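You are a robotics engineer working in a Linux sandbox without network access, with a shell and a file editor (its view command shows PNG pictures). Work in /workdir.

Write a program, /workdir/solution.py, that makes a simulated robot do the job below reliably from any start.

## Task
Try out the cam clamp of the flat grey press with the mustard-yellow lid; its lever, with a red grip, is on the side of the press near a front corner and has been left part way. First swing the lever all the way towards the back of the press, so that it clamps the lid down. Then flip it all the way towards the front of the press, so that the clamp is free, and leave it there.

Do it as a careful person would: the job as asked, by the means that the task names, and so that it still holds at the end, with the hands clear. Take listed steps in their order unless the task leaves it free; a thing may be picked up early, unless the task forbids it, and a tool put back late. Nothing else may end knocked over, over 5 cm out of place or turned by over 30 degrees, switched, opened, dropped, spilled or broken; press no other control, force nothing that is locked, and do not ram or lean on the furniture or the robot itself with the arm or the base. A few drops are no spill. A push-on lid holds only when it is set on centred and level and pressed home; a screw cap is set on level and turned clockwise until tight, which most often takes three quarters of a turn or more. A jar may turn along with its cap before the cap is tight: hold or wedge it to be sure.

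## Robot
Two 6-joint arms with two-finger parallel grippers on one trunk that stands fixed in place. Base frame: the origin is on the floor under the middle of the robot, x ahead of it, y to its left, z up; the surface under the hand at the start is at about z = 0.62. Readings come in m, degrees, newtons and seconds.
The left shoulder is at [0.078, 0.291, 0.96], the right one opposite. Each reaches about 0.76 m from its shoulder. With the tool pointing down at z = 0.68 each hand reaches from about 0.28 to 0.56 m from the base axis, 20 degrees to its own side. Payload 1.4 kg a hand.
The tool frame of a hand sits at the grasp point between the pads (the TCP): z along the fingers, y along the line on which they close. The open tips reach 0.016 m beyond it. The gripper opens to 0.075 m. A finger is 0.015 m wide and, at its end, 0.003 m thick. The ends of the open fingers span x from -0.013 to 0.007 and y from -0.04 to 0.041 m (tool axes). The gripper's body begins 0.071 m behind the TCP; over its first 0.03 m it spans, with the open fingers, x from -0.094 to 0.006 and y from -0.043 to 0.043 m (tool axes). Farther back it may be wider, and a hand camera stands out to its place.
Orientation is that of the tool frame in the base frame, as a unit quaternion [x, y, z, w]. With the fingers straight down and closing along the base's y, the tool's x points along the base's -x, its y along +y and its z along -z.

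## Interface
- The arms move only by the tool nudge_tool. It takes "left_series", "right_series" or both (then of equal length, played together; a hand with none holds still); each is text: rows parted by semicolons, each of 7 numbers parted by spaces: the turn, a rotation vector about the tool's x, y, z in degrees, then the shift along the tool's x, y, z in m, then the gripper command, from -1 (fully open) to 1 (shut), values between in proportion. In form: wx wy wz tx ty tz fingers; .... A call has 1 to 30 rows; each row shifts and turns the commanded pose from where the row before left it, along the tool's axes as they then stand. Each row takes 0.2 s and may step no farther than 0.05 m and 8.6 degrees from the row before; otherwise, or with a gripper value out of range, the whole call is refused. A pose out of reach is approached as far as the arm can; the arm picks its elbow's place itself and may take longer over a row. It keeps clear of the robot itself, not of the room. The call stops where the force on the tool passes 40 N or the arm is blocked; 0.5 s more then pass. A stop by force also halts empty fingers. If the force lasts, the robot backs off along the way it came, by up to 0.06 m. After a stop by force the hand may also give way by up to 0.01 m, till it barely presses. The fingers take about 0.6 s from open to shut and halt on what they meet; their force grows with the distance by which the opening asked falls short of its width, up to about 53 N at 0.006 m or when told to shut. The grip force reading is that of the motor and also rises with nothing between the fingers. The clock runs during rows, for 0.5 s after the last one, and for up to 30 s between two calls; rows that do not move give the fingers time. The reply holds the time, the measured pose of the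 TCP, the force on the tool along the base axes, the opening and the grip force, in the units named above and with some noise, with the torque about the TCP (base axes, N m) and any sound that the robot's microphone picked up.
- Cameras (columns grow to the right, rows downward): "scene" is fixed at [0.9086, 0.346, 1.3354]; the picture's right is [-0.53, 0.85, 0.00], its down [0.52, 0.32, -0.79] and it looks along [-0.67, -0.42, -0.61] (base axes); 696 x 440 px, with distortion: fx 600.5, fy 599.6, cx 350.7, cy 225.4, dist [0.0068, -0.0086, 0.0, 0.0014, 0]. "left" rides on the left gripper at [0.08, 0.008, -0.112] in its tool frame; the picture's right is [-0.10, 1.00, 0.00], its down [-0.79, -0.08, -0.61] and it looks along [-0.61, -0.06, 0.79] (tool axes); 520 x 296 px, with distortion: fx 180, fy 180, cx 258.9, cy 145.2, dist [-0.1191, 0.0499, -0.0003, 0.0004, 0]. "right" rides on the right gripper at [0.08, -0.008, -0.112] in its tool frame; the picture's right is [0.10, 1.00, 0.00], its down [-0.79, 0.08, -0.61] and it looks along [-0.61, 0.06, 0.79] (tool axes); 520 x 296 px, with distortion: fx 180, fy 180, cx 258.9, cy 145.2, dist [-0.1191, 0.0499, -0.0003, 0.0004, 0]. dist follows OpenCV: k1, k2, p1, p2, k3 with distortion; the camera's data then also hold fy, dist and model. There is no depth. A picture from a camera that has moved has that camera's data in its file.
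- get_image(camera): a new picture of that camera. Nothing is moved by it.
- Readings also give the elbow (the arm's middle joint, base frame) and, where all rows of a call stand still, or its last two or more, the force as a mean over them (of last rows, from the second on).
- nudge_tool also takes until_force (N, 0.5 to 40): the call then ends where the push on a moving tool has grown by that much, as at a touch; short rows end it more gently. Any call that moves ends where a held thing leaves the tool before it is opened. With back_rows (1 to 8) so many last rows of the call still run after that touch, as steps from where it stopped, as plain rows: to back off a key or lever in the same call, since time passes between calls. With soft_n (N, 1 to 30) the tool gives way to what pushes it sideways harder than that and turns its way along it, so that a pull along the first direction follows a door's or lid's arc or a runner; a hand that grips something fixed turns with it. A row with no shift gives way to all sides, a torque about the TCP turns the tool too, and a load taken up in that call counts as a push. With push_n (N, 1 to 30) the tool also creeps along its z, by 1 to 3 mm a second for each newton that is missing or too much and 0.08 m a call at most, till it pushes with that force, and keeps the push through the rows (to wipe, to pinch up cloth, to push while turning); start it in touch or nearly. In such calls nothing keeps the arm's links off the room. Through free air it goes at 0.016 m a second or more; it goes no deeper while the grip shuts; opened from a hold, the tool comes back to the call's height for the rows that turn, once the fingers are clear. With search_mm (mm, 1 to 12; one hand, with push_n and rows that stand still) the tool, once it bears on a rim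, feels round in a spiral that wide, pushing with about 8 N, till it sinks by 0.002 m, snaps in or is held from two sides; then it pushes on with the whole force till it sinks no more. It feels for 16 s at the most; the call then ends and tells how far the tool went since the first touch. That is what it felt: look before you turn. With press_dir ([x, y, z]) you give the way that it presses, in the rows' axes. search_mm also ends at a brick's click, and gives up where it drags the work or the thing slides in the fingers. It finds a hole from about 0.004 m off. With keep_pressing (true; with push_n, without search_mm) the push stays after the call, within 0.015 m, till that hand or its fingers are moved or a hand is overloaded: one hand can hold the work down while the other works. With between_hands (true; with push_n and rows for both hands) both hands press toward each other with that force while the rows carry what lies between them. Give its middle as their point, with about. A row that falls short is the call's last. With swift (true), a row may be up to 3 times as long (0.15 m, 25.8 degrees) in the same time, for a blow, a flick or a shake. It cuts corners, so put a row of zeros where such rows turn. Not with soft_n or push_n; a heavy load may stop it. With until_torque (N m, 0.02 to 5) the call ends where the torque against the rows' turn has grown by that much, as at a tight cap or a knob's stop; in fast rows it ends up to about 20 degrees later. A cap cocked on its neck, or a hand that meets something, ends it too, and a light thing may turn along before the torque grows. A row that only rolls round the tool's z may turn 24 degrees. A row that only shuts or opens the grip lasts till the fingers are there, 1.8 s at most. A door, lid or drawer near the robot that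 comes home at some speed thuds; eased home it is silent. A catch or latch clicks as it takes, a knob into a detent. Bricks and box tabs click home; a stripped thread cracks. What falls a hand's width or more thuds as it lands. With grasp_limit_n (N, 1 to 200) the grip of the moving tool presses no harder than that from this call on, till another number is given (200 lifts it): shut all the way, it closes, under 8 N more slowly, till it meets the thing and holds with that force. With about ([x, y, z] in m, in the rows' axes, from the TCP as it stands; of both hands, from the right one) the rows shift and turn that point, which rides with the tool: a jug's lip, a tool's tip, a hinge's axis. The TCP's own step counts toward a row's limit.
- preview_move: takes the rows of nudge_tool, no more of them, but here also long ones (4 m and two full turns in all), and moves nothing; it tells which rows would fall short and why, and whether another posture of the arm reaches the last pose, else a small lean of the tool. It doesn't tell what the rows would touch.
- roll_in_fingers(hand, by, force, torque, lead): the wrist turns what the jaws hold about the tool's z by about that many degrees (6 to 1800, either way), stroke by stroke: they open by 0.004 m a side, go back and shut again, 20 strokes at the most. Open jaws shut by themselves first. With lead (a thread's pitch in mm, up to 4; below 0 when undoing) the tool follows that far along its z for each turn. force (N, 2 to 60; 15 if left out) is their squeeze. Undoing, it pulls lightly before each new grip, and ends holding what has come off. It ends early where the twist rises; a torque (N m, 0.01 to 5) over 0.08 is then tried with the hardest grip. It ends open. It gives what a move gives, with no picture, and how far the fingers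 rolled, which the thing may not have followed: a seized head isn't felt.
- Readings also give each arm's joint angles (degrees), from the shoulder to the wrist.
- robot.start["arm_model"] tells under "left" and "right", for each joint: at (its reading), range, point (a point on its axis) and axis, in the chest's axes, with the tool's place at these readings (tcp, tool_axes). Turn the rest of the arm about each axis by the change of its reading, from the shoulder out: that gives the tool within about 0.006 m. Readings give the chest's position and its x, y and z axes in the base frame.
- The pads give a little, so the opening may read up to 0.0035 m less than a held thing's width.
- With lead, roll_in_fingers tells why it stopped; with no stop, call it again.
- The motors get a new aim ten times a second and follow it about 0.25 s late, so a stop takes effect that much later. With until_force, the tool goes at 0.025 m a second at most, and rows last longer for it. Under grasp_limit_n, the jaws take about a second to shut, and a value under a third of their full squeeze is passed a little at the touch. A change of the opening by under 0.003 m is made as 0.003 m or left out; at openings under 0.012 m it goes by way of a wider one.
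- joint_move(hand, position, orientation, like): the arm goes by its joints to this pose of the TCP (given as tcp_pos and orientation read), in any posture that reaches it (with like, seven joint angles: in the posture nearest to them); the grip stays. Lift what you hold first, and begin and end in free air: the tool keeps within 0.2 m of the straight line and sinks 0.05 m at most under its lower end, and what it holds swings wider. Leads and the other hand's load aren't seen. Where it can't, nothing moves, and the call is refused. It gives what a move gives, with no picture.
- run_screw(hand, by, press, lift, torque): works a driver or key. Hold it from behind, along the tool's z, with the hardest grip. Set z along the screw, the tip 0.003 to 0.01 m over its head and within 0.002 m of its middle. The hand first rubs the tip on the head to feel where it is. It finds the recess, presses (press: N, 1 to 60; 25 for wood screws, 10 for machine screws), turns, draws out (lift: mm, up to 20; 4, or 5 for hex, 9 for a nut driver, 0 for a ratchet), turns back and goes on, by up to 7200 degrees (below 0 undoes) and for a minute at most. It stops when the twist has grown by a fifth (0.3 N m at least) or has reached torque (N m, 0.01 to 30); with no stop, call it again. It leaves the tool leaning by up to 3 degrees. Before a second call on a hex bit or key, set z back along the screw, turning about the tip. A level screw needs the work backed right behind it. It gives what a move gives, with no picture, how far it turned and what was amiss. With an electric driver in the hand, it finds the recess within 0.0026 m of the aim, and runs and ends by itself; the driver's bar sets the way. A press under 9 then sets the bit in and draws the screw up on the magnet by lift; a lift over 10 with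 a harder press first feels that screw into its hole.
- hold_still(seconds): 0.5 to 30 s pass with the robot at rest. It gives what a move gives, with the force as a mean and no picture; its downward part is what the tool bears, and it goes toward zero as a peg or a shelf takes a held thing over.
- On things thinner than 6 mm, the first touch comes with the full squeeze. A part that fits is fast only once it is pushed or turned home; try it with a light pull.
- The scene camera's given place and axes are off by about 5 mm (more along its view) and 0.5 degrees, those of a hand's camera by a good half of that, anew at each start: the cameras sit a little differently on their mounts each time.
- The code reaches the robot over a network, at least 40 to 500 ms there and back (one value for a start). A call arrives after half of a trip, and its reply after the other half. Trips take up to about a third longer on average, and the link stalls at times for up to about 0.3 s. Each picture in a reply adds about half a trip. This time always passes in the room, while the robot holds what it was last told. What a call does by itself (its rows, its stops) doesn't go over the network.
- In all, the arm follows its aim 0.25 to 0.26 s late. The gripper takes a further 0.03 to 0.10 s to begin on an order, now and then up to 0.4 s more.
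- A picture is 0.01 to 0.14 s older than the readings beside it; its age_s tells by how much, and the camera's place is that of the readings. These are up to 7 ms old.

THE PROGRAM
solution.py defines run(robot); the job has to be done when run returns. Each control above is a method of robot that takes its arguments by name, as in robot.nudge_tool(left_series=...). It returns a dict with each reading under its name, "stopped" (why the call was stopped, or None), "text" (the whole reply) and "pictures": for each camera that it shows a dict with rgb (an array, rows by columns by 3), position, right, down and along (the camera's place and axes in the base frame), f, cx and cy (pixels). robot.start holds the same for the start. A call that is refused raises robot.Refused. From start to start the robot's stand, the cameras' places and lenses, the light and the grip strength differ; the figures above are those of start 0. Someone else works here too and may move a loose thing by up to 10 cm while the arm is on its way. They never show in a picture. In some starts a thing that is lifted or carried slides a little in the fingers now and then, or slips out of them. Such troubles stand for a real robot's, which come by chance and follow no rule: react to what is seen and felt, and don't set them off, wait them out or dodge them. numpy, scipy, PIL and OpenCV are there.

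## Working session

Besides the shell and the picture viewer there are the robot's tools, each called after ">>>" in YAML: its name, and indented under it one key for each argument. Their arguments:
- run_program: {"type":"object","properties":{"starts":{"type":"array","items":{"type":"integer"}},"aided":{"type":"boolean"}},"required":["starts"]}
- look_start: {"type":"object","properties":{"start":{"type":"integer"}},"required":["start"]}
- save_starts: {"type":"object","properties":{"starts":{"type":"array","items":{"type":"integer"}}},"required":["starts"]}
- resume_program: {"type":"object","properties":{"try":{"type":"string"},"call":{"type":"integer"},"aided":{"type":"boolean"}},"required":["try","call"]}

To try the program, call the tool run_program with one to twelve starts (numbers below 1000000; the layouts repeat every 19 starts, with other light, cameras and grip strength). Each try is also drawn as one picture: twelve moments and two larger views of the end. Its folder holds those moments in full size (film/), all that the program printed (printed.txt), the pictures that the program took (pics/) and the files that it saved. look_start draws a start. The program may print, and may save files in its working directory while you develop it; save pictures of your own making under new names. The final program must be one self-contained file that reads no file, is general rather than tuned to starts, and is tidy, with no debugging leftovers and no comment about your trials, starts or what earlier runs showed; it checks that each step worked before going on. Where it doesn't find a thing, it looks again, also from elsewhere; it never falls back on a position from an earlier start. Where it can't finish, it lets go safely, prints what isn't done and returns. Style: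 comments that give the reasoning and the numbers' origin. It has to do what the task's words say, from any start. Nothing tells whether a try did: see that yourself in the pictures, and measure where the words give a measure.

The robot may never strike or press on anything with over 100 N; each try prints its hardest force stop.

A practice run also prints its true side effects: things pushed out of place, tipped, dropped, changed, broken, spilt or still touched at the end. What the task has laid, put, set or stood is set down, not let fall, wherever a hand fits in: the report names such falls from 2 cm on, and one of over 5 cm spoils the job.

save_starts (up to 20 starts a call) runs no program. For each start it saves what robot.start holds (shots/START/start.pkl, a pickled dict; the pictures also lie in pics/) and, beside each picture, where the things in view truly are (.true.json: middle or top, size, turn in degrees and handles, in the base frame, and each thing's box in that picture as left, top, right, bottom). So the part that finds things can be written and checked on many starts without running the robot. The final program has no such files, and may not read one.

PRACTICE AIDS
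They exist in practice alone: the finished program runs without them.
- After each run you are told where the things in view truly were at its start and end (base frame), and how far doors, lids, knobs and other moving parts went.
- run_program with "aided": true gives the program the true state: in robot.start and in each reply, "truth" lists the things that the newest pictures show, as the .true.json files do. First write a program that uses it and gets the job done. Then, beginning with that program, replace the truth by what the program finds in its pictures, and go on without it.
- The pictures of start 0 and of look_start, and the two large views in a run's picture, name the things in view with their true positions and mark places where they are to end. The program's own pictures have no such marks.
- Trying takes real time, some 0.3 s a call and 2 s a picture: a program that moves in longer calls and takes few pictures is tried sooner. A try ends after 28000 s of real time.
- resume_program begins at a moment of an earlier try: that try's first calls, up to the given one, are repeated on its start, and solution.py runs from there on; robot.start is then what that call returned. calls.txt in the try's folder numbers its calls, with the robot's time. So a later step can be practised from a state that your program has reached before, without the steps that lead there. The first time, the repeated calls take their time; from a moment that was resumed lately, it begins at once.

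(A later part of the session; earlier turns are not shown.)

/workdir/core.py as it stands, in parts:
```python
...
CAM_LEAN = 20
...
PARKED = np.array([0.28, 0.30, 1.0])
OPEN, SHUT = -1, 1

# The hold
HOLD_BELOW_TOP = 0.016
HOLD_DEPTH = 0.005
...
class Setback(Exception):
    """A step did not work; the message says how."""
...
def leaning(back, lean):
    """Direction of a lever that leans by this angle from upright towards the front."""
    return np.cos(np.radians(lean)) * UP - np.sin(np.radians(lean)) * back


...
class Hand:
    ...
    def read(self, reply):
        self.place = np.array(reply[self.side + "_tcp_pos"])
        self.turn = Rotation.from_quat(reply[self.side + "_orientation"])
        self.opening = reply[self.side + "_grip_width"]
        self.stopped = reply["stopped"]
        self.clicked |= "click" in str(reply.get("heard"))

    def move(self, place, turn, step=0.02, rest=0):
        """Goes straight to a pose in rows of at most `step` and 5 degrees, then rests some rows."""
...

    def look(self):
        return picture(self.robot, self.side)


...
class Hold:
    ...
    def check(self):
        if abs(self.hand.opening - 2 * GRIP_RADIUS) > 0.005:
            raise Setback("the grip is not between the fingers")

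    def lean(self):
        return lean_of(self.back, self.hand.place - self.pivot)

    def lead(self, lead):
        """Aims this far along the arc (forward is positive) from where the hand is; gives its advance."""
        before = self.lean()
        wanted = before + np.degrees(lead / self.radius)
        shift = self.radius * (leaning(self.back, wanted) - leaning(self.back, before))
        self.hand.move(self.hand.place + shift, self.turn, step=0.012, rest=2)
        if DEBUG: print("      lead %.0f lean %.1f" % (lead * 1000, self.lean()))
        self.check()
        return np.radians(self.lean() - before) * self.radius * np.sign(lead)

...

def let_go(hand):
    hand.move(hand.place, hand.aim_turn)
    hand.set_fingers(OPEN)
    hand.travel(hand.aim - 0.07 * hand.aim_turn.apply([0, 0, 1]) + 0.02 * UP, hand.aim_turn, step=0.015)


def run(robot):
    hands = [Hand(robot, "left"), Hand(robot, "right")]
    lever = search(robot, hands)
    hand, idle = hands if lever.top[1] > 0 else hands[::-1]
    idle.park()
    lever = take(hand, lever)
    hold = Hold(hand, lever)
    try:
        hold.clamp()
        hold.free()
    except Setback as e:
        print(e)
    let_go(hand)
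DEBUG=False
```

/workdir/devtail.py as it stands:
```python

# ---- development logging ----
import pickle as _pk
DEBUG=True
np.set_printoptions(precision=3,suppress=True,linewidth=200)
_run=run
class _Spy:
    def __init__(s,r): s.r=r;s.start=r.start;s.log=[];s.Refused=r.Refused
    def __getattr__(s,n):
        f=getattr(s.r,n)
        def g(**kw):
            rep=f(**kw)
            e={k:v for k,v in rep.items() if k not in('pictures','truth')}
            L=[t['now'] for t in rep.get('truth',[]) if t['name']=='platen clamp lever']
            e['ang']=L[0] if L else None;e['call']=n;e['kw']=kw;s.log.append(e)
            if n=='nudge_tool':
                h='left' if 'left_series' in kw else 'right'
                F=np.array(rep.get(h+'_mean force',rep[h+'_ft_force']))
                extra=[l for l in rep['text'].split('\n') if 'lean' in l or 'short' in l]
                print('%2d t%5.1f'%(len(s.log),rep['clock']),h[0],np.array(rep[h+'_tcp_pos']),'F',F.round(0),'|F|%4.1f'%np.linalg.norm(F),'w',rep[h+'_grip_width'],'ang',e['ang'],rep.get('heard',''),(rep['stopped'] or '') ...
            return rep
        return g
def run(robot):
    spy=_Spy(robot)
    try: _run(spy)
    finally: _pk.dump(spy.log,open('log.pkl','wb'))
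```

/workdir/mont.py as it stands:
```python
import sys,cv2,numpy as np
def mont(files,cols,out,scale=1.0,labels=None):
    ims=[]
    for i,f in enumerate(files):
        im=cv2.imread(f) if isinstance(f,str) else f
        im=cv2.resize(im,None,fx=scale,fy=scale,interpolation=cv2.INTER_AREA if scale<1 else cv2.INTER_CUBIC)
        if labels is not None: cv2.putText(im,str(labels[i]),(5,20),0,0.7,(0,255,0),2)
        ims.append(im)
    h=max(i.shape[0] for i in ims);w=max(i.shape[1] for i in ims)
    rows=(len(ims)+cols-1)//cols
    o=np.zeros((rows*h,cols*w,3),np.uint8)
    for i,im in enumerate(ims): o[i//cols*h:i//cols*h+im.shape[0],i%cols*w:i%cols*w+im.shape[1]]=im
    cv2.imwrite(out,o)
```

```bash
cd /workdir && for s in 0 1; do echo == $s; cut -c1-110 runs/008_start$s/printed.txt | awk '/lead/{printf " %s\n",$0;next}{printf "%s",$0; if(!/ t ?[0-9]/) printf "\n"}' | tr -s ' ' | head -75; done
```

```text
== 0
 fit [ 0.563 0.042 0.879 16.521 0.197] close 1.00 cover 0.97
 lid heading -0.2 length 0.426 median 0.096
 fit [ 0.563 0.042 0.879 16.519 0.137] close 1.00 cover 0.97
 2 t 2.7 r [ 0.282 -0.3 0.998] F [2. 0. 0.] |F| 1.6 w 0.075 ang 17.2 
 3 t 6.8 l [0.473 0.044 0.881] F [-2. 3. 3.] |F| 4.7 w 0.075 ang 17.2 
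 fit [ 0.567 0.03 0.863 14.498 -3.314] close 1.00 cover 0.91
 gap 0.1 miss [ 4.6 -12.4 -16.9] lean 14.5
 5 t 8.4 l [0.478 0.032 0.865] F [-3. 3. -0.] |F| 3.9 w 0.075 ang 17.2 
 fit [ 0.569 0.03 0.865 12.423 -3.188] close 1.00 cover 0.92
 gap 0.1 miss [ 1.2 -1. 0.9] lean 12.4
 gap 0.04 miss [60.3 -1.2 -9.5] lean 12.4
 7 t 10.7 l [0.537 0.028 0.859] F [-4. 2. 2.] |F| 4.5 w 0.075 ang 17.2 fit [ 0.569 0.033 0.865 13.234 -3.19 ] close 1.00 cover 0.93
 gap 0.04 miss [ 0.3 6. -3.5] lean 13.2
 gap 0 miss [ 39.7 5.8 -10.5] lean 13.2
 9 t 12.7 l [0.578 0.034 0.851] F [-4. 2. 3.] |F| 5.3 w 0.075 ang 17.2 fit [ 0.566 0.034 0.865 15.109 -3.132] close 0.99 cover 0.93
 gap 0 miss [-2.6 0.5 -2.3] lean 15.1
11 t 15.0 l [0.578 0.034 0.851] F [-4. 1. 2.] |F| 4.6 w 0.02 ang 17.3 12 t 16.5 l [0.585 0.034 0.853] F [-7. 3. 1.] |F| 7.5 w 0.0198 ang 15.2 lead -14 lean 12.9
13 t 17.8 l [0.592 0.035 0.855] F [-8. 3. 4.] |F| 9.2 w 0.0198 ang 13.3 lead -14 lean 11.0
14 t 19.0 l [0.598 0.035 0.856] F [-7. 2. 3.] |F| 8.3 w 0.0198 ang 11.5 lead -14 lean 9.1
15 t 20.3 l [0.605 0.035 0.857] F [-8. 3. 4.] |F| 9.4 w 0.0198 ang 9.6 lead -14 lean 7.1
16 t 21.6 l [0.612 0.035 0.858] F [-7. 2. 3.] |F| 8.3 w 0.0198 ang 7.6 lead -14 lean 5.1
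17 t 22.8 l [0.618 0.035 0.859] F [-12. 4. 5.] |F|13.1 w 0.0198 ang 6.2 lead -14 lean 3.5
18 t 24.1 l [0.621 0.035 0.859] F [-17. 7. 6.] |F|19.5 w 0.0198 ang 5.5 lead -14 lean 2.7
19 t 25.4 l [0.622 0.035 0.859] F [-19. 7. 7.] |F|21.2 w 0.0195 ang 5.1 lead -14 lean 2.4
20 t 26.6 l [0.624 0.035 0.859] F [-21. 8. 7.] |F|23.6 w 0.0195 ang 4.5 lead -16 lean 1.8
21 t 27.9 l [0.626 0.035 0.859] F [-20. 8. 7.] |F|22.7 w 0.0195 ang 4.0 lead -16 lean 1.1
22 t 29.2 l [0.627 0.035 0.859] F [-21. 8. 7.] |F|23.7 w 0.0195 ang 3.7 lead -16 lean 0.8
23 t 30.4 l [0.63 0.035 0.859] F [-23. 9. 8.] |F|26.0 w 0.0195 ang 3.0 lead -18 lean 0.0
24 t 31.7 l [0.633 0.036 0.859] F [-24. 9. 8.] |F|26.6 w 0.0195 ang 2.3 lead -18 lean -0.7
25 t 33.0 l [0.636 0.036 0.86 ] F [-22. 8. 7.] |F|24.6 w 0.0195 ang 1.5 lead -18 lean -1.5
26 t 34.2 l [0.64 0.036 0.86 ] F [-20. 7. 7.] |F|22.0 w 0.0195 ang 0.3 lead -18 lean -2.7
27 t 35.5 l [0.646 0.036 0.86 ] F [-16. 5. 6.] |F|18.2 w 0.0195 ang -1.2 lead -18 lean -4.4
28 t 36.8 l [0.649 0.036 0.859] F [-24. 9. 8.] |F|26.8 w 0.0195 ang -2.0 lead -18 lean -5.3
29 t 38.0 l [0.65 0.036 0.859] F [-28. 11. 9.] |F|31.8 w 0.0195 ang -2.3 lead -18 lean -5.6
30 t 39.1 l [0.649 0.036 0.86 ] F [-37. 12. 12.] |F|40.4 w 0.0195 ang -2.0 stopped in row 3 (left hand): th lead -20 lean -5.3
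31 t 40.5 l [0.649 0.036 0.859] F [-34. 12. 12.] |F|37.8 w 0.0192 ang -1.9 stopped in row 4 (left hand): th lead -22 lean -5.4
32 t 41.8 l [0.651 0.037 0.859] F [-37. 12. 13.] |F|41.0 w 0.019 ang -1.9 stopped in row 4 (left hand): the lead -24 lean -5.8
33 t 43.5 l [0.655 0.037 0.858] F [-6. 2. 1.] |F| 7.0 w 0.0182 ang -1.8 stopped in row 4 (left hand): the f lead -26 lean -7.1
34 t 45.1 l [0.659 0.038 0.857] F [-36. 11. 12.] |F|39.2 w 0.018 ang -1.9 stopped in row 5 (left hand): the lead -26 lean -8.1
35 t 46.7 l [0.668 0.038 0.854] F [-32. 10. 11.] |F|35.4 w 0.017 ang -2.4 lead -26 lean -10.9
36 t 47.9 l [0.679 0.037 0.854] F [-37. 12. 12.] |F|40.5 w 0.0165 ang -4.0 click stopped in row 3 (left hand lead -26 lean -13.7
37 t 49.3 l [0.679 0.035 0.855] F [10. -6. -2.] |F|11.6 w 0.0165 ang -4.0 lead 0 lean -13.9
38 t 50.8 l [0.676 0.03 0.857] F [ 31. -13. -9.] |F|34.6 w 0.0168 ang -3.9 lead 14 lean -13.0
39 t 51.9 l [0.678 0.029 0.856] F [ 36. -15. -12.] |F|40.9 w 0.0165 ang -4.0 stopped in row 3 (left hand): th lead 14 lean -13.4
40 t 53.4 l [0.675 0.029 0.857] F [ 32. -11. -12.] |F|35.3 w 0.0168 ang -3.8 lead 16 lean -12.7
41 t 54.3 l [0.677 0.029 0.856] F [ 0. 2. -0.] |F| 2.1 w 0.0165 ang -4.0 stopped in row 2 (left hand): the f lead 16 lean -13.3
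42 t 55.6 l [0.677 0.029 0.856] F [ 38. -14. -13.] |F|42.5 w 0.0165 ang -4.0 stopped in row 4 (left hand): th lead 18 lean -13.2
43 t 56.9 l [0.677 0.029 0.856] F [ 1. 2. -0.] |F| 2.2 w 0.0165 ang -4.0 stopped in row 3 (left hand): the f lead 20 lean -13.1
44 t 58.0 l [0.676 0.029 0.856] F [ 0. 2. -1.] |F| 2.1 w 0.0165 ang -4.0 stopped in row 3 (left hand): the f lead 22 lean -13.0
45 t 59.2 l [0.675 0.028 0.856] F [ 2. -0. -1.] |F| 1.9 w 0.0165 ang -4.0 stopped in row 3 (left hand): the f lead 24 lean -12.7
46 t 60.5 l [0.676 0.028 0.856] F [ 2. 2. -0.] |F| 2.5 w 0.0165 ang -4.0 stopped in row 4 (left hand): the f lead 26 lean -12.8
47 t 61.7 l [0.675 0.028 0.856] F [0. 1. 1.] |F| 0.9 w 0.0168 ang -4.0 stopped in row 3 (left hand): the forc lead 28 lean -12.7
48 t 63.0 l [0.675 0.027 0.856] F [ 1. 1. -1.] |F| 1.7 w 0.0168 ang -4.0 stopped in row 3 (left hand): the f lead 30 lean -12.6
49 t 64.2 l [0.675 0.027 0.857] F [ 1. 1. -0.] |F| 1.5 w 0.0168 ang -4.0 stopped in row 3 (left hand): the f lead 32 lean -12.5
50 t 65.4 l [0.675 0.027 0.857] F [ 4. -1. -1.] |F| 3.9 w 0.0168 ang -4.0 stopped in row 3 (left hand): the f lead 34 lean -12.5
51 t 66.6 l [0.674 0.027 0.857] F [ 2. 2. -1.] |F| 2.3 w 0.0168 ang -4.0 stopped in row 3 (left hand): the f lead 36 lean -12.4
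52 t 68.0 l [0.674 0.027 0.857] F [ 1. 2. -1.] |F| 2.0 w 0.0168 ang -4.0 stopped in row 3 (left hand): the f lead 38 lean -12.3
53 t 69.2 l [0.666 0.028 0.857] F [-15. 10. 6.] |F|19.0 w 0.017 ang -1.8 stopped in row 3 (left hand): the lead 40 lean -10.2
54 t 71.1 l [0.635 0.032 0.855] F [ 7. -2. -4.] |F| 7.7 w 0.017 ang 6.9 lead 40 lean -1.3
55 t 72.4 l [0.629 0.032 0.854] F [ 7. -4. -2.] |F| 8.1 w 0.017 ang 8.4 lead 14 lean 0.2
56 t 73.6 l [0.624 0.032 0.853] F [ 7. -3. -2.] |F| 7.8 w 0.017 ang 10.0 lead 14 lean 1.8
57 t 74.9 l [0.619 0.032 0.852] F [ 7. -4. -3.] |F| 8.6 w 0.017 ang 11.6 lead 14 lean 3.4
58 t 76.2 l [0.613 0.032 0.851] F [ 6. -4. -3.] |F| 7.9 w 0.017 ang 13.2 lead 14 lean 5.0
59 t 77.4 l [0.608 0.032 0.849] F [ 6. -3. -2.] |F| 6.9 w 0.017 ang 14.7 lead 14 lean 6.6
60 t 78.7 l [0.603 0.032 0.848] F [ 6. -3. -3.] |F| 7.3 w 0.0168 ang 16.3 lead 14 lean 8.2
61 t 80.0 l [0.597 0.032 0.846] F [ 6. -3. -3.] |F| 7.1 w 0.0168 ang 18.0 lead 14 lean 10.0
62 t 81.3 l [0.591 0.032 0.844] F [ 5. -3. -3.] |F| 6.9 w 0.0168 ang 19.7 lead 14 lean 11.7
63 t 82.5 l [0.586 0.032 0.842] F [ 5. -3. -2.] |F| 6.1 w 0.0168 ang 21.3 lead 14 lean 13.5
64 t 83.8 l [0.581 0.032 0.84 ] F [ 4. -2. -2.] |F| 5.3 w 0.0168 ang 22.8 lead 14 lean 15.0
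65 t 85.0 l [0.576 0.032 0.838] F [ 5. -2. -2.] |F| 5.5 w 0.0168 ang 24.2 lead 14 lean 16.6
66 t 86.3 l [0.572 0.032 0.836] F [ 3. -2. -1.] |F| 3.9 w 0.0168 ang 25.6 lead 14 lean 18.0
67 t 87.6 l [0.568 0.032 0.834] F [ 5. -3. -2.] |F| 5.8 w 0.0168 ang 26.9 lead 14 lean 19.4
68 t 88.8 l [0.563 0.032 0.831] F [ 2. -1. -1.] |F| 2.7 w 0.0168 ang 28.4 lead 14 lean 21.0
69 t 90.1 l [0.558 0.032 0.829] F [ 3. -1. -1.] |F| 3.2 w 0.0168 ang 29.8 lead 14 lean 22.6
70 t 91.4 l [0.554 0.032 0.826] F [ 2. -2. 0.] |F| 2.8 w 0.0168 ang 31.4 lead 14 lean 24.3
== 1
 fit [ 0.418 -0.107 1.161 94.293 -26.489] close 0.55 cover 0.29
 fit [ 0.565 -0.032 0.846 15.783 -2.75 ] close 1.00 cover 0.94
 lid heading -1.0 length 0.374 median 0.090
 fit [ 0.565 -0.032 0.846 15.738 -3.007] close 1.00 cover 0.94
 2 t 2.6 l [0.28 0.3 0.997] F [ 1. -1. -2.] |F| 2.0 w 0.0751 ang 17.2 
 3 t 6.9 r [ 0.474 -0.032 0.847] F [-1. -1. 2.] |F| 2.9 w 0.0751 ang 17.2 
 fit [ 0.584 -0.018 0.835 8.476 1.488] close 1.00 cover 0.91
 gap 0.1 miss [ 18.8 15.2 -11.9] lean 8.5
 5 t 8.6 r [ 0.493 -0.014 0.839] F [-2. -1. 2.] |F| 3.4 w 0.0751 ang 17.2 
 fit [ 0.586 -0.02 0.837 8.834 1.105] close 1.00 cover 0.92
 gap 0.1 miss [ 2.5 -4.5 -0.9] lean 8.8
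 gap 0.04 miss [ 61.5 -5.5 -11.3] lean 8.8
 7 t 11.0 r [ 0.555 -0.018 0.83 ] F [-3. -1. 2.] |F| 3.7 w 0.0751 ang 17.2 fit [ 0.585 -0.02 0.84 9.499 0.756] close 1.00 cover 0.93
 gap 0.04 miss [-1.8 -1. 0.6] lean 9.5
 gap 0 miss [37.6 -1.7 -6.3] lean 9.5
 9 t 12.9 r [ 0.593 -0.02 0.824] F [-6. -4. 3.] |F| 7.8 w 0.0751 ang 17.2 fit [ 0.584 -0.02 0.843 9.993 0.562] close 0.98 cover 0.94
 gap 0 miss [-1.3 -0.1 2.8] lean 10.0
11 t 15.2 r [ 0.593 -0.022 0.823] F [-4. -1. 3.] |F| 4.8 w 0.0204 ang 17.2 12 t 16.7 r [ 0.601 -0.022 0.826] F [-8. -3. 3.] |F| 9.2 w 0.0204 ang 14.7 lead -14 lean 7.5
13 t 17.9 r [ 0.61 -0.022 0.828] F [-7. -3. 3.] |F| 8.2 w 0.0204 ang 12.2 lead -14 lean 5.0
14 t 19.2 r [ 0.618 -0.023 0.829] F [-8. -4. 4.] |F| 9.7 w 0.0204 ang 9.8 lead -14 lean 2.7
15 t 20.5 r [ 0.627 -0.023 0.831] F [-7. -3. 3.] |F| 8.6 w 0.0204 ang 7.2 lead -14 lean 0.2
16 t 21.7 r [ 0.632 -0.023 0.831] F [-15. -7. 5.] |F|16.8 w 0.0204 ang 5.8 lead -14 lean -1.2
17 t 23.0 r [ 0.636 -0.022 0.831] F [-19. -8. 6.] |F|21.8 w 0.0204 ang 5.0 lead -14 lean -2.1
18 t 24.3 r [ 0.637 -0.023 0.831] F [-20. -8. 6.] |F|22.9 w 0.0204 ang 4.7 lead -14 lean -2.6
19 t 25.5 r [ 0.639 -0.023 0.831] F [-22. -9. 7.] |F|25.2 w 0.0204 ang 4.1 lead -16 lean -3.2
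20 t 26.8 r [ 0.641 -0.023 0.832] F [-23. -9. 7.] |F|25.3 w 0.0204 ang 3.8 lead -16 lean -3.7
21 t 28.1 r [ 0.645 -0.023 0.832] F [-24. -9. 7.] |F|27.1 w 0.0204 ang 2.9 lead -18 lean -4.6
22 t 29.4 r [ 0.648 -0.023 0.832] F [-23. -8. 7.] |F|25.4 w 0.0204 ang 2.1 lead -18 lean -5.4
23 t 30.6 r [ 0.651 -0.023 0.832] F [-21. -7. 6.] |F|23.1 w 0.0204 ang 1.2 lead -18 lean -6.3
24 t 31.9 r [ 0.655 -0.023 0.832] F [-20. -7. 6.] |F|22.4 w 0.0201 ang 0.2 lead -18 lean -7.3
25 t 33.1 r [ 0.66 -0.023 0.832] F [-19. -6. 6.] |F|21.2 w 0.0201 ang -1.5 lead -18 lean -8.9
26 t 34.4 r [ 0.664 -0.023 0.832] F [-26. -10. 8.] |F|29.2 w 0.0201 ang -2.1 lead -18 lean -9.8
27 t 35.7 r [ 0.665 -0.023 0.832] F [-29. -11. 9.] |F|32.5 w 0.0201 ang -2.4 lead -18 lean -10.2
28 t 36.8 r [ 0.67 -0.024 0.832] F [-39. -9. 13.] |F|42.0 w 0.0201 ang -4.0 click stopped in row 3 (right lead -20 lean -11.5
29 t 38.0 r [ 0.671 -0.023 0.832] F [ 6. 6. -2.] |F| 8.9 w 0.0201 ang -4.0 lead 0 lean -11.6
30 t 39.5 r [ 0.667 -0.021 0.832] F [24. 11. -7.] |F|27.2 w 0.0201 ang -3.9 lead 14 lean -10.6
31 t 40.7 r [ 0.666 -0.021 0.832] F [28. 12. -8.] |F|31.6 w 0.0201 ang -3.9 lead 14 lean -10.4
32 t 42.0 r [ 0.666 -0.02 0.833] F [31. 12. -9.] |F|34.3 w 0.0201 ang -3.8 lead 16 lean -10.3
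33 t 43.0 r [ 0.668 -0.02 0.831] F [ 3. 0. -1.] |F| 3.3 w 0.0201 ang -4.0 stopped in row 2 (right hand): t lead 18 lean -10.9
34 t 44.3 r [ 0.667 -0.019 0.831] F [ 39. 13. -12.] |F|42.5 w 0.0201 ang -4.0 stopped in row 4 (right hand) lead 20 lean -10.8
35 t 45.6 r [ 0.667 -0.019 0.831] F [ 41. 12. -11.] |F|43.8 w 0.0201 ang -4.0 stopped in row 4 (right hand) lead 22 lean -10.8
36 t 46.8 r [ 0.668 -0.019 0.831] F [ 5. 1. -1.] |F| 4.9 w 0.0201 ang -4.0 stopped in row 3 (right hand): t lead 24 lean -10.9
37 t 48.2 r [ 0.668 -0.018 0.83 ] F [ 5. 1. -1.] |F| 5.3 w 0.0201 ang -4.0 stopped in row 4 (right hand): t lead 26 lean -11.0
38 t 49.5 r [ 0.668 -0.018 0.83 ] F [ 0. -1. -1.] |F| 1.6 w 0.0201 ang -4.0 stopped in row 4 (right hand): t lead 28 lean -11.0
39 t 50.8 r [ 0.668 -0.018 0.83 ] F [ 2. -0. -2.] |F| 2.8 w 0.0201 ang -4.0 stopped in row 4 (right hand): t lead 30 lean -11.0
40 t 52.0 r [ 0.668 -0.018 0.83 ] F [ 1. -1. -0.] |F| 1.6 w 0.0201 ang -4.0 stopped in row 3 (right hand): t lead 32 lean -11.0
41 t 53.2 r [ 0.665 -0.018 0.831] F [2. 1. 0.] |F| 2.1 w 0.0201 ang -3.2 stopped in row 3 (right hand): the lead 34 lean -10.1
42 t 54.9 r [ 0.635 -0.02 0.831] F [ 7. 1. -3.] |F| 7.7 w 0.0201 ang 5.3 lead 34 lean -2.1
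43 t 56.1 r [ 0.624 -0.021 0.83 ] F [ 7. 4. -4.] |F| 8.8 w 0.0201 ang 8.6 lead 14 lean 1.0
44 t 57.4 r [ 0.613 -0.021 0.828] F [ 7. 4. -4.] |F| 8.8 w 0.0201 ang 12.0 lead 14 lean 4.2
45 t 58.7 r [ 0.603 -0.021 0.826] F [ 6. 3. -4.] |F| 7.8 w 0.0201 ang 15.3 lead 14 lean 7.2
46 t 59.9 r [ 0.592 -0.02 0.822] F [ 5. 3. -3.] |F| 6.2 w 0.0197 ang 18.6 lead 14 lean 10.4
47 t 61.2 r [ 0.58 -0.021 0.818] F [ 3. 1. -2.] |F| 4.1 w 0.0197 ang 22.2 lead 14 lean 13.9
48 t 62.7 r [ 0.57 -0.02 0.814] F [ 4. 2. -3.] |F| 5.2 w 0.0197 ang 25.5 lead 14 lean 17.1
49 t 64.0 r [ 0.559 -0.02 0.808] F [ 4. 2. -3.] |F| 5.5 w 0.0197 ang 29.2 lead 14 lean 20.7
50 t 65.5 r [ 0.548 -0.02 0.801] F [ 3. 2. -1.] |F| 4.2 w 0.0201 ang 32.9 lead 14 lean 24.4
51 t 67.0 r [ 0.537 -0.02 0.794] F [ 4. 2. -1.] |F| 4.1 w 0.0197 ang 36.8 lead 14 lean 28.3
52 t 68.4 r [ 0.528 -0.02 0.787] F [ 5. 2. -0.] |F| 5.4 w 0.0197 ang 40.0 lead 14 lean 31.4
53 t 69.7 r [ 0.528 -0.02 0.788] F [9. 2. 1.] |F| 8.9 w 0.0197 ang 40.0 lead 14 lean 31.4
54 t 71.2 r [ 0.529 -0.02 0.787] F [-0. -1. -1.] |F| 1.7 w 0.0197 ang 40.0 lead 0 lean 31.3
55 t 72.1 r [ 0.529 -0.02 0.787] F [-1. -2. -1.] |F| 2.4 w 0.0197 ang 40.0 56 t 74.2 r [ 0.529 -0.02 0.787] F [-1. -2. -1.] |F| 2.1 w 0.0751 ang 40.0 57 t 76.2 r [ 0.461 -0.018 0.815] F [ 2. 2. -4.] |F| 4.7 w 0.0751 ang 40.0 
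```

```bash
cd /workdir && ls runs/008_start0/pics runs/008_start1/pics | tr '\n' ' ' && python -c "
from mont import *
import glob
f=sorted(glob.glob('runs/008_start0/pics/*left.png'))[-3:]+sorted(glob.glob('runs/008_start1/pics/*right.png'))[-3:]+sorted(glob.glob('runs/008_start2/pics/*right.png'))[-3:]
mont(f,3,'v/a.png',1.0,[x[9:] for x in f])"
```

```text
runs/008_start0/pics: 000_left.json 000_left.png 000_right.json 000_right.png 000_scene.json 000_scene.png 001_scene.json 001_scene.png 005_left.json 005_left.png 007_left.json 007_left.png 009_left.json 009_left.png 012_left.json 012_left.png  runs/008_start1/pics: 000_left.json 000_left.png 000_right.json 000_right.png 000_scene.json 000_scene.png 001_scene.json 001_scene.png 005_right.json 005_right.png 007_right.json 007_right.png 009_right.json 009_right.png 012_right.json 012_right.png 
```

View /workdir/v/a.png

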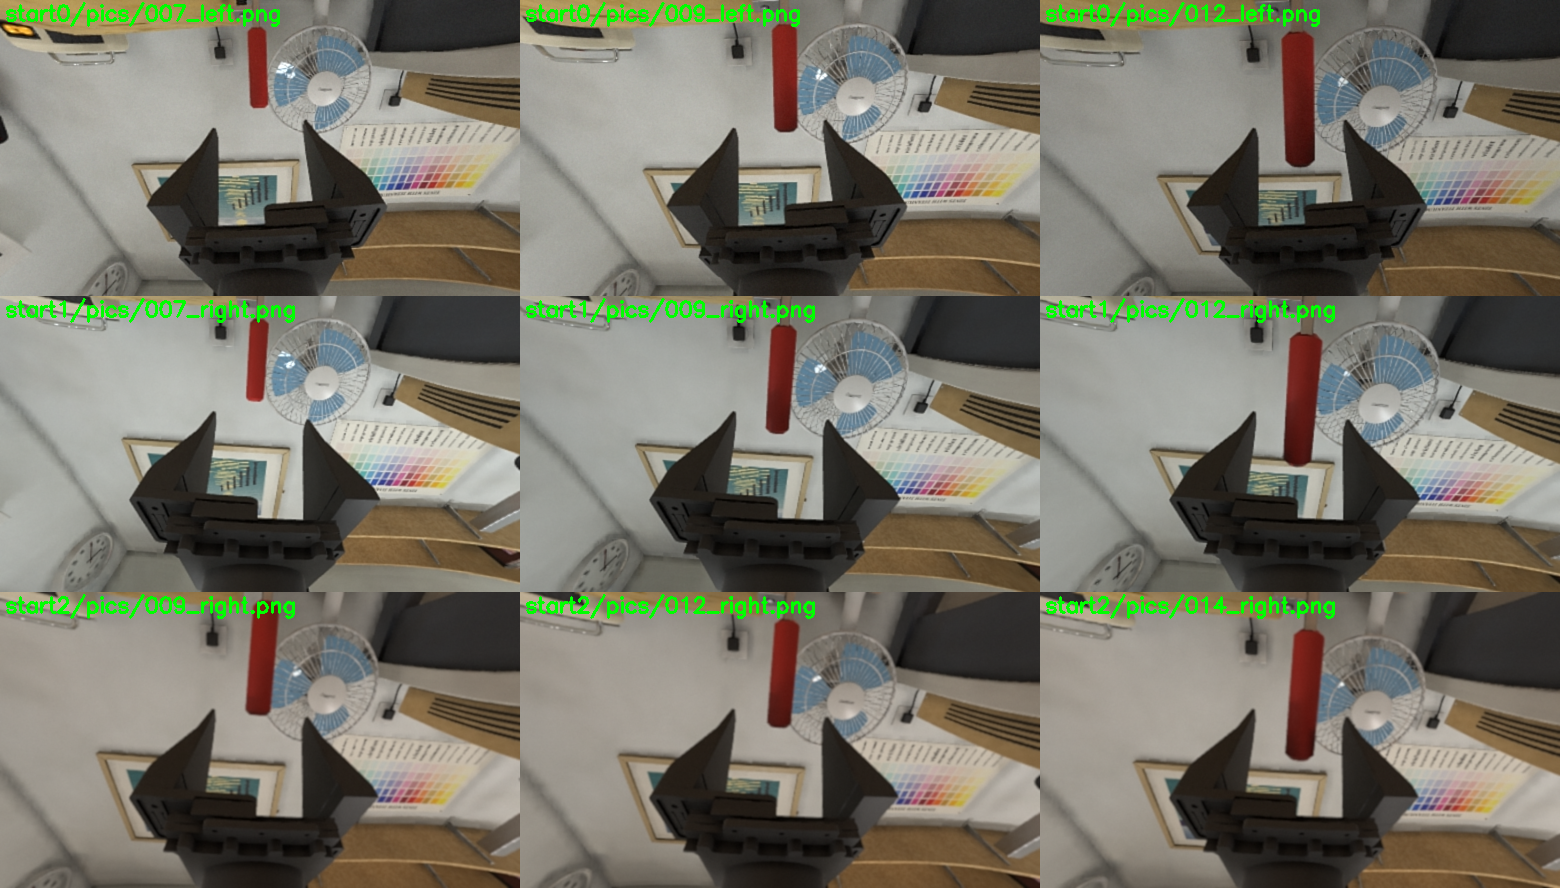

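```bash
cd /workdir && python - <<'E'
s=open('core.py').read()
s=s.replace('''        self.opening = reply''','''        self.angles = np.array(reply[self.side + "_joint angles"])
        self.opening = reply''')
s=s.replace('''    def look(self):
''','''    def chain(self, angles):
        """The arm model at these joint angles: the TCP, the tool's turn and the TCP's Jacobian."""
        model = self.robot.start["arm_model"][self.side]
        turn, shift, points, axes = Rotation.identity(), np.zeros(3), [], []
        for change, point, axis in zip(np.radians(angles - model["at"]), model["point"], model["axis"]):
            points.append(turn.apply(point) + shift)
            axes.append(turn.apply(axis))
            turn = turn * Rotation.from_rotvec(change * np.array(axis))
            shift = points[-1] - turn.apply(point)
        tcp = turn.apply(model["tcp"]) + shift
        return tcp, turn, np.cross(axes, tcp - points)

    def bear(self, way, newtons, turn, step=0.02):
        tcp, slack_turn, jacobian = self.chain(self.angles)
        bend = jacobian / JOINT_STIFFNESS[:, None]
        stiff_way = np.linalg.solve(jacobian.T @ bend, way)
        force = newtons * (SHARE * way + (1 - SHARE) * stiff_way / (stiff_way @ way))
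        bent_tcp, bent_turn, _ = self.chain(self.angles + np.degrees(bend @ force))
        self.move(self.place + bent_tcp - tcp, bent_turn * slack_turn.inv() * turn, step, rest=2)

    def look(self):
''')
s=s.replace("OPEN, SHUT = -1, 1\n","OPEN, SHUT = -1, 1\nJOINT_STIFFNESS = np.array([80, 80, np.inf, 80, 10, 10, 10])\nSHARE = 0.6\n")
a=s.index("    def lead(self, lead):");b=s.index("def let_go")
s=s[:a]+'''    def bear(self, newtons, step=0.02):
        """Bears on the lever along its arc (forward is positive); gives how far the hand went that way."""
        before = self.lean()
        self.hand.bear(leaning(self.back, before + 90), newtons, self.turn, step)
        if DEBUG: print("      lead %.0f lean %.1f" % (newtons, self.lean()))
        self.check()
        return np.radians(self.lean() - before) * self.radius * np.sign(newtons)

    def clamp(self):
        self.hand.clicked = False
        force = 20
        for _ in range(45):
            advance = self.bear(-force)
            if self.hand.clicked:
                self.bear(0)
                return
            if advance < 0.003:
                if self.lean() > CAM_LEAN or force >= 50:
                    break
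                force += 2
        raise Setback("the clamp did not click home")

    def free(self):
        force = 24
        for _ in range(45):
            advance = self.bear(force)
            if advance > 0.008:
                force = 18
            elif advance < 0.001 and self.lean() > CAM_LEAN:
                self.bear(0)
                return
            elif advance < 0.003:
                if force >= 50:
                    break
                force += 2
        raise Setback("the lever did not come to its front stop")


'''+s[b:]
open('core.py','w').write(s)
s=open('devtail.py').read()
s=s.replace("def run(robot):\n    spy=_Spy(robot)\n    try: _run(spy)\n    finally: _pk.dump(spy.log,open('log.pkl','wb'))",
"""def run(robot):
    import io,contextlib,traceback
    spy=_Spy(robot);b=io.StringIO()
    try:
        with contextlib.redirect_stdout(b): _run(spy)
    finally:
        _pk.dump(spy.log,open('log.pkl','wb'));open('dev.txt','w').write(b.getvalue())""")
open('devtail.py','w').write(s)
E
cat > show.sh <<'E'
#!/bin/bash
cut -c1-120 runs/$1/dev.txt | grep -v ' fit ' | awk '/lead/{printf " %s",$0;next}{printf "\n%s",$0}' | tr -s ' '; echo
E
chmod +x show.sh; cat core.py devtail.py > solution.py && python -c "import solution"
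```

```text
(no output)
```

>>> run_program:
  starts: [0,1,3,4,5,6]
  aided: true

```text
start 0: the program ran to its end; ended at 76 s after 55 calls; force stops 0; side effects: none; picture: runs/009_start0/film.png
truly, at the start (base frame, m): platen clamp lever middle [0.584, 0.032, 0.772], turned to 17.2 degrees (shut -4.0, open 40.0); blue paint swatch middle [0.443, 0.46, 0.852], turned -90.0 degrees; sprung shoe of the clamp lever middle [0.594, 0.017, 0.738], slid to -0.0 (shut 0.0, open 0.004); dry mounting press power switch middle [0.554, -0.035, 0.656], turned to -7.0 degrees (shut -7.0, open 7.0); light box dimmer dial middle [0.516, 0.52, 0.895], turned to 0.0 degrees (shut 0.0, open 120.0)
truly, at the end (base frame, m): platen clamp lever middle [0.541, 0.032, 0.749], turned to 40.0 degrees (shut -4.0, open 40.0); sprung shoe of the clamp lever middle [0.564, 0.017, 0.722], slid to -0.0 (shut 0.0, open 0.004); dry mounting press power switch middle [0.554, -0.035, 0.656], turned to -7.0 degrees (shut -7.0, open 7.0); heated platen middle [0.696, -0.205, 0.717], turned to -0.0 degrees (shut 0.0, open 65.0); desk fan vanes middle [0.803, 0.18, 0.885], turned to 0.0 degrees (shut 0.0, open 180.0); dry mounting press middle [0.71, -0.194, 0.675], turned -90.0 degrees; desk fan speed dial middle [0.775, 0.18, 0.667], turned to 0.0 degrees (shut 0.0, open 120.0); top plan chest drawer middle [0.599, -0.18, 0.532], slid to 0.0 (shut 0.0, open 0.613); blue paint swatch middle [0.443, 0.46, 0.852], turned -90.0 degrees; desk fan middle [0.845, 0.18, 0.819], turned -90.0 degrees
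truly, parts that move: platen clamp lever turns from -4 (shut) to 40 (open) degrees: 17.2 at the start, -4 to 40 on the way, 40 at the end; sprung shoe of the clamp lever slides from 0 (shut) to 4 (open) mm: -0 at the start, -0 to 2.4 on the way, -0 at the end; dry mounting press power switch turns from -7 (shut) to 7 (open) degrees: -7 at the start, -7 to -7 on the way, -7 at the end; light box dimmer dial turns from 0 (shut) to 120 (open) degrees: 0 at the start, 0 to 0 on the way, 0 at the end; desk fan vanes turns from 0 (shut) to 180 (open) degrees: 0 at the start, 0 to 0 on the way, 0 at the end; heated platen turns from 0 (shut) to 65 (open) degrees: -0 at the start, -0 to -0 on the way, -0 at the end; desk fan speed dial turns from 0 (shut) to 120 (open) degrees: 0 at the start, 0 to 0 on the way, 0 at the end; top plan chest drawer slides from 0 (shut) to 613 (open) mm: 0 at the start, 0 to 0 on the way, 0 at the end

start 1: the program ran to its end; ended at 72 s after 52 calls; force stops 1, the hardest at 40 N; side effects: none; picture: runs/009_start1/film.png
truly, at the start (base frame, m): platen clamp lever middle [0.584, -0.018, 0.772], turned to 17.2 degrees (shut -4.0, open 40.0); blue paint swatch middle [0.443, 0.41, 0.852], turned -90.0 degrees; sprung shoe of the clamp lever middle [0.594, -0.033, 0.738], slid to -0.0 (shut 0.0, open 0.004); dry mounting press power switch middle [0.554, -0.085, 0.656], turned to -7.0 degrees (shut -7.0, open 7.0); light box dimmer dial middle [0.516, 0.47, 0.895], turned to 0.0 degrees (shut 0.0, open 120.0); heated platen middle [0.696, -0.255, 0.717], turned to -0.0 degrees (shut 0.0, open 65.0)
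truly, at the end (base frame, m): platen clamp lever middle [0.541, -0.018, 0.749], turned to 40.0 degrees (shut -4.0, open 40.0); sprung shoe of the clamp lever middle [0.564, -0.033, 0.722], slid to -0.0 (shut 0.0, open 0.004); blue paint swatch middle [0.443, 0.41, 0.852], turned -90.0 degrees; light box dimmer dial middle [0.516, 0.47, 0.895], turned to 0.0 degrees (shut 0.0, open 120.0); heated platen middle [0.696, -0.255, 0.717], turned to -0.0 degrees (shut 0.0, open 65.0); drawing pencil middle [0.448, 0.61, 0.854], turned -85.0 degrees; desk fan vanes middle [0.803, 0.13, 0.885], turned to 0.0 degrees (shut 0.0, open 180.0); desk fan speed dial middle [0.775, 0.13, 0.667], turned to 0.0 degrees (shut 0.0, open 120.0); dry mounting press middle [0.71, -0.244, 0.675], turned -90.0 degrees; top plan chest drawer middle [0.599, -0.23, 0.532], slid to 0.0 (shut 0.0, open 0.613); desk fan middle [0.845, 0.13, 0.819], turned -90.0 degrees
truly, parts that move: platen clamp lever turns from -4 (shut) to 40 (open) degrees: 17.2 at the start, -4 to 40 on the way, 40 at the end; sprung shoe of the clamp lever slides from 0 (shut) to 4 (open) mm: -0 at the start, -0 to 2.3 on the way, -0 at the end; dry mounting press power switch turns from -7 (shut) to 7 (open) degrees: -7 at the start, -7 to -7 on the way, -7 at the end; light box dimmer dial turns from 0 (shut) to 120 (open) degrees: 0 at the start, 0 to 0 on the way, 0 at the end; heated platen turns from 0 (shut) to 65 (open) degrees: -0 at the start, -0 to -0 on the way, -0 at the end; desk fan vanes turns from 0 (shut) to 180 (open) degrees: 0 at the start, 0 to 0 on the way, 0 at the end; desk fan speed dial turns from 0 (shut) to 120 (open) degrees: 0 at the start, 0 to 0 on the way, 0 at the end; top plan chest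 drawer slides from 0 (shut) to 613 (open) mm: 0 at the start, 0 to 0 on the way, 0 at the end

start 3: the program ran to its end; ended at 76 s after 56 calls; force stops 0; side effects: none; picture: runs/009_start3/film.png
truly, at the start (base frame, m): platen clamp lever middle [0.584, 0.032, 0.772], turned to 17.2 degrees (shut -4.0, open 40.0); blue paint swatch middle [0.443, 0.46, 0.852], turned -90.0 degrees; sprung shoe of the clamp lever middle [0.594, 0.017, 0.738], slid to -0.0 (shut 0.0, open 0.004); light box dimmer dial middle [0.516, 0.52, 0.895], turned to 0.0 degrees (shut 0.0, open 120.0); dry mounting press power switch middle [0.554, -0.035, 0.656], turned to -7.0 degrees (shut -7.0, open 7.0)
truly, at the end (base frame, m): platen clamp lever middle [0.541, 0.032, 0.749], turned to 40.0 degrees (shut -4.0, open 40.0); sprung shoe of the clamp lever middle [0.564, 0.017, 0.722], slid to -0.0 (shut 0.0, open 0.004); heated platen middle [0.696, -0.205, 0.717], turned to -0.0 degrees (shut 0.0, open 65.0); desk fan vanes middle [0.803, 0.18, 0.885], turned to 0.0 degrees (shut 0.0, open 180.0); desk fan speed dial middle [0.775, 0.18, 0.667], turned to 0.0 degrees (shut 0.0, open 120.0); dry mounting press middle [0.71, -0.194, 0.675], turned -90.0 degrees; top plan chest drawer middle [0.599, -0.18, 0.532], slid to 0.0 (shut 0.0, open 0.613); blue paint swatch middle [0.443, 0.46, 0.852], turned -90.0 degrees; desk fan middle [0.845, 0.18, 0.819], turned -90.0 degrees
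truly, parts that move: platen clamp lever turns from -4 (shut) to 40 (open) degrees: 17.2 at the start, -4 to 40 on the way, 40 at the end; sprung shoe of the clamp lever slides from 0 (shut) to 4 (open) mm: -0 at the start, -0 to 2.4 on the way, -0 at the end; light box dimmer dial turns from 0 (shut) to 120 (open) degrees: 0 at the start, 0 to 0 on the way, 0 at the end; dry mounting press power switch turns from -7 (shut) to 7 (open) degrees: -7 at the start, -7 to -7 on the way, -7 at the end; desk fan vanes turns from 0 (shut) to 180 (open) degrees: 0 at the start, 0 to 0 on the way, 0 at the end; heated platen turns from 0 (shut) to 65 (open) degrees: -0 at the start, -0 to -0 on the way, -0 at the end; desk fan speed dial turns from 0 (shut) to 120 (open) degrees: 0 at the start, 0 to 0 on the way, 0 at the end; top plan chest drawer slides from 0 (shut) to 613 (open) mm: 0 at the start, 0 to 0 on the way, 0 at the end

start 4: the program ran to its end; ended at 75 s after 59 calls; force stops 1, the hardest at 40 N; side effects: none; picture: runs/009_start4/film.png
truly, at the start (base frame, m): platen clamp lever middle [0.584, -0.018, 0.772], turned to 17.2 degrees (shut -4.0, open 40.0); blue paint swatch middle [0.443, 0.41, 0.852], turned -90.0 degrees; light box dimmer dial middle [0.516, 0.47, 0.895], turned to 0.0 degrees (shut 0.0, open 120.0); sprung shoe of the clamp lever middle [0.594, -0.033, 0.738], slid to -0.0 (shut 0.0, open 0.004)
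truly, at the end (base frame, m): platen clamp lever middle [0.541, -0.018, 0.749], turned to 40.0 degrees (shut -4.0, open 40.0); sprung shoe of the clamp lever middle [0.564, -0.033, 0.722], slid to -0.0 (shut 0.0, open 0.004); blue paint swatch middle [0.443, 0.41, 0.852], turned -90.0 degrees; light box dimmer dial middle [0.516, 0.47, 0.895], turned to 0.0 degrees (shut 0.0, open 120.0); heated platen middle [0.696, -0.255, 0.717], turned to -0.0 degrees (shut 0.0, open 65.0); drawing pencil middle [0.448, 0.61, 0.854], turned -85.0 degrees; desk fan vanes middle [0.803, 0.13, 0.885], turned to 0.0 degrees (shut 0.0, open 180.0); dry mounting press middle [0.71, -0.244, 0.675], turned -90.0 degrees; top plan chest drawer middle [0.599, -0.23, 0.532], slid to 0.0 (shut 0.0, open 0.613); desk fan speed dial middle [0.775, 0.13, 0.667], turned to 0.0 degrees (shut 0.0, open 120.0)
truly, parts that move: platen clamp lever turns from -4 (shut) to 40 (open) degrees: 17.2 at the start, -4 to 40 on the way, 40 at the end; light box dimmer dial turns from 0 (shut) to 120 (open) degrees: 0 at the start, 0 to 0 on the way, 0 at the end; sprung shoe of the clamp lever slides from 0 (shut) to 4 (open) mm: -0 at the start, -0 to 2.4 on the way, -0 at the end; dry mounting press power switch turns from -7 (shut) to 7 (open) degrees: -7 at the start, -7 to -7 on the way, -7 at the end; heated platen turns from 0 (shut) to 65 (open) degrees: -0 at the start, -0 to -0 on the way, -0 at the end; desk fan vanes turns from 0 (shut) to 180 (open) degrees: 0 at the start, 0 to 0 on the way, 0 at the end; desk fan speed dial turns from 0 (shut) to 120 (open) degrees: 0 at the start, 0 to 0 on the way, 0 at the end; top plan chest drawer slides from 0 (shut) to 613 (open) mm: 0 at the start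, 0 to 0 on the way, 0 at the end

start 5: the program ran to its end; ended at 88 s after 51 calls; force stops 0; side effects: none; picture: runs/009_start5/film.png
truly, at the start (base frame, m): platen clamp lever middle [0.584, -0.068, 0.772], turned to 17.2 degrees (shut -4.0, open 40.0); blue paint swatch middle [0.443, 0.36, 0.852], turned -90.0 degrees; sprung shoe of the clamp lever middle [0.594, -0.083, 0.738], slid to -0.0 (shut 0.0, open 0.004); light box dimmer dial middle [0.516, 0.42, 0.895], turned to 0.0 degrees (shut 0.0, open 120.0); dry mounting press power switch middle [0.554, -0.135, 0.656], turned to -7.0 degrees (shut -7.0, open 7.0)
truly, at the end (base frame, m): platen clamp lever middle [0.541, -0.068, 0.749], turned to 40.0 degrees (shut -4.0, open 40.0); sprung shoe of the clamp lever middle [0.564, -0.083, 0.722], slid to -0.0 (shut 0.0, open 0.004); blue paint swatch middle [0.443, 0.36, 0.852], turned -90.0 degrees; light box dimmer dial middle [0.516, 0.42, 0.895], turned to 0.0 degrees (shut 0.0, open 120.0); drawing pencil middle [0.448, 0.56, 0.854], turned -85.0 degrees; heated platen middle [0.696, -0.305, 0.717], turned to -0.0 degrees (shut 0.0, open 65.0); desk fan vanes middle [0.803, 0.08, 0.885], turned to 0.0 degrees (shut 0.0, open 180.0); dry mounting press middle [0.71, -0.294, 0.675], turned -90.0 degrees; top plan chest drawer middle [0.599, -0.28, 0.532], slid to 0.0 (shut 0.0, open 0.613); desk fan speed dial middle [0.775, 0.08, 0.667], turned to 0.0 degrees (shut 0.0, open 120.0); desk fan middle [0.845, 0.08, 0.819], turned -90.0 degrees
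truly, parts that move: platen clamp lever turns from -4 (shut) to 40 (open) degrees: 17.2 at the start, -4 to 40 on the way, 40 at the end; sprung shoe of the clamp lever slides from 0 (shut) to 4 (open) mm: -0 at the start, -0 to 2.4 on the way, -0 at the end; light box dimmer dial turns from 0 (shut) to 120 (open) degrees: 0 at the start, 0 to 0 on the way, 0 at the end; dry mounting press power switch turns from -7 (shut) to 7 (open) degrees: -7 at the start, -7 to -7 on the way, -7 at the end; desk fan vanes turns from 0 (shut) to 180 (open) degrees: 0 at the start, 0 to 0 on the way, 0 at the end; heated platen turns from 0 (shut) to 65 (open) degrees: -0 at the start, -0 to -0 on the way, -0 at the end; desk fan speed dial turns from 0 (shut) to 120 (open) degrees: 0 at the start, 0 to 0 on the way, 0 at the end; top plan chest drawer slides from 0 (shut) to 613 (open) mm: 0 at the start, 0 to 0 on the way, 0 at the end

start 6: the program ran to its end; ended at 69 s after 52 calls; force stops 0; side effects: none; picture: runs/009_start6/film.png
truly, at the start (base frame, m): platen clamp lever middle [0.584, 0.032, 0.772], turned to 17.2 degrees (shut -4.0, open 40.0); blue paint swatch middle [0.443, 0.46, 0.852], turned -90.0 degrees; sprung shoe of the clamp lever middle [0.594, 0.017, 0.738], slid to -0.0 (shut 0.0, open 0.004); light box dimmer dial middle [0.516, 0.52, 0.895], turned to 0.0 degrees (shut 0.0, open 120.0); dry mounting press power switch middle [0.554, -0.035, 0.656], turned to -7.0 degrees (shut -7.0, open 7.0)
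truly, at the end (base frame, m): platen clamp lever middle [0.541, 0.032, 0.749], turned to 40.0 degrees (shut -4.0, open 40.0); sprung shoe of the clamp lever middle [0.564, 0.017, 0.722], slid to -0.0 (shut 0.0, open 0.004); heated platen middle [0.696, -0.205, 0.717], turned to -0.0 degrees (shut 0.0, open 65.0); desk fan vanes middle [0.803, 0.18, 0.885], turned to 0.0 degrees (shut 0.0, open 180.0); dry mounting press middle [0.71, -0.194, 0.675], turned -90.0 degrees; top plan chest drawer middle [0.599, -0.18, 0.532], slid to 0.0 (shut 0.0, open 0.613); desk fan speed dial middle [0.775, 0.18, 0.667], turned to 0.0 degrees (shut 0.0, open 120.0); blue paint swatch middle [0.443, 0.46, 0.852], turned -90.0 degrees; desk fan middle [0.845, 0.18, 0.819], turned -90.0 degrees
truly, parts that move: platen clamp lever turns from -4 (shut) to 40 (open) degrees: 17.2 at the start, -4 to 40 on the way, 40 at the end; sprung shoe of the clamp lever slides from 0 (shut) to 4 (open) mm: -0 at the start, -0 to 2.4 on the way, -0 at the end; light box dimmer dial turns from 0 (shut) to 120 (open) degrees: 0 at the start, 0 to 0 on the way, 0 at the end; dry mounting press power switch turns from -7 (shut) to 7 (open) degrees: -7 at the start, -7 to -7 on the way, -7 at the end; desk fan vanes turns from 0 (shut) to 180 (open) degrees: 0 at the start, 0 to 0 on the way, 0 at the end; heated platen turns from 0 (shut) to 65 (open) degrees: -0 at the start, -0 to -0 on the way, -0 at the end; desk fan speed dial turns from 0 (shut) to 120 (open) degrees: 0 at the start, 0 to 0 on the way, 0 at the end; top plan chest drawer slides from 0 (shut) to 613 (open) mm: 0 at the start, 0 to 0 on the way, 0 at the end
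```

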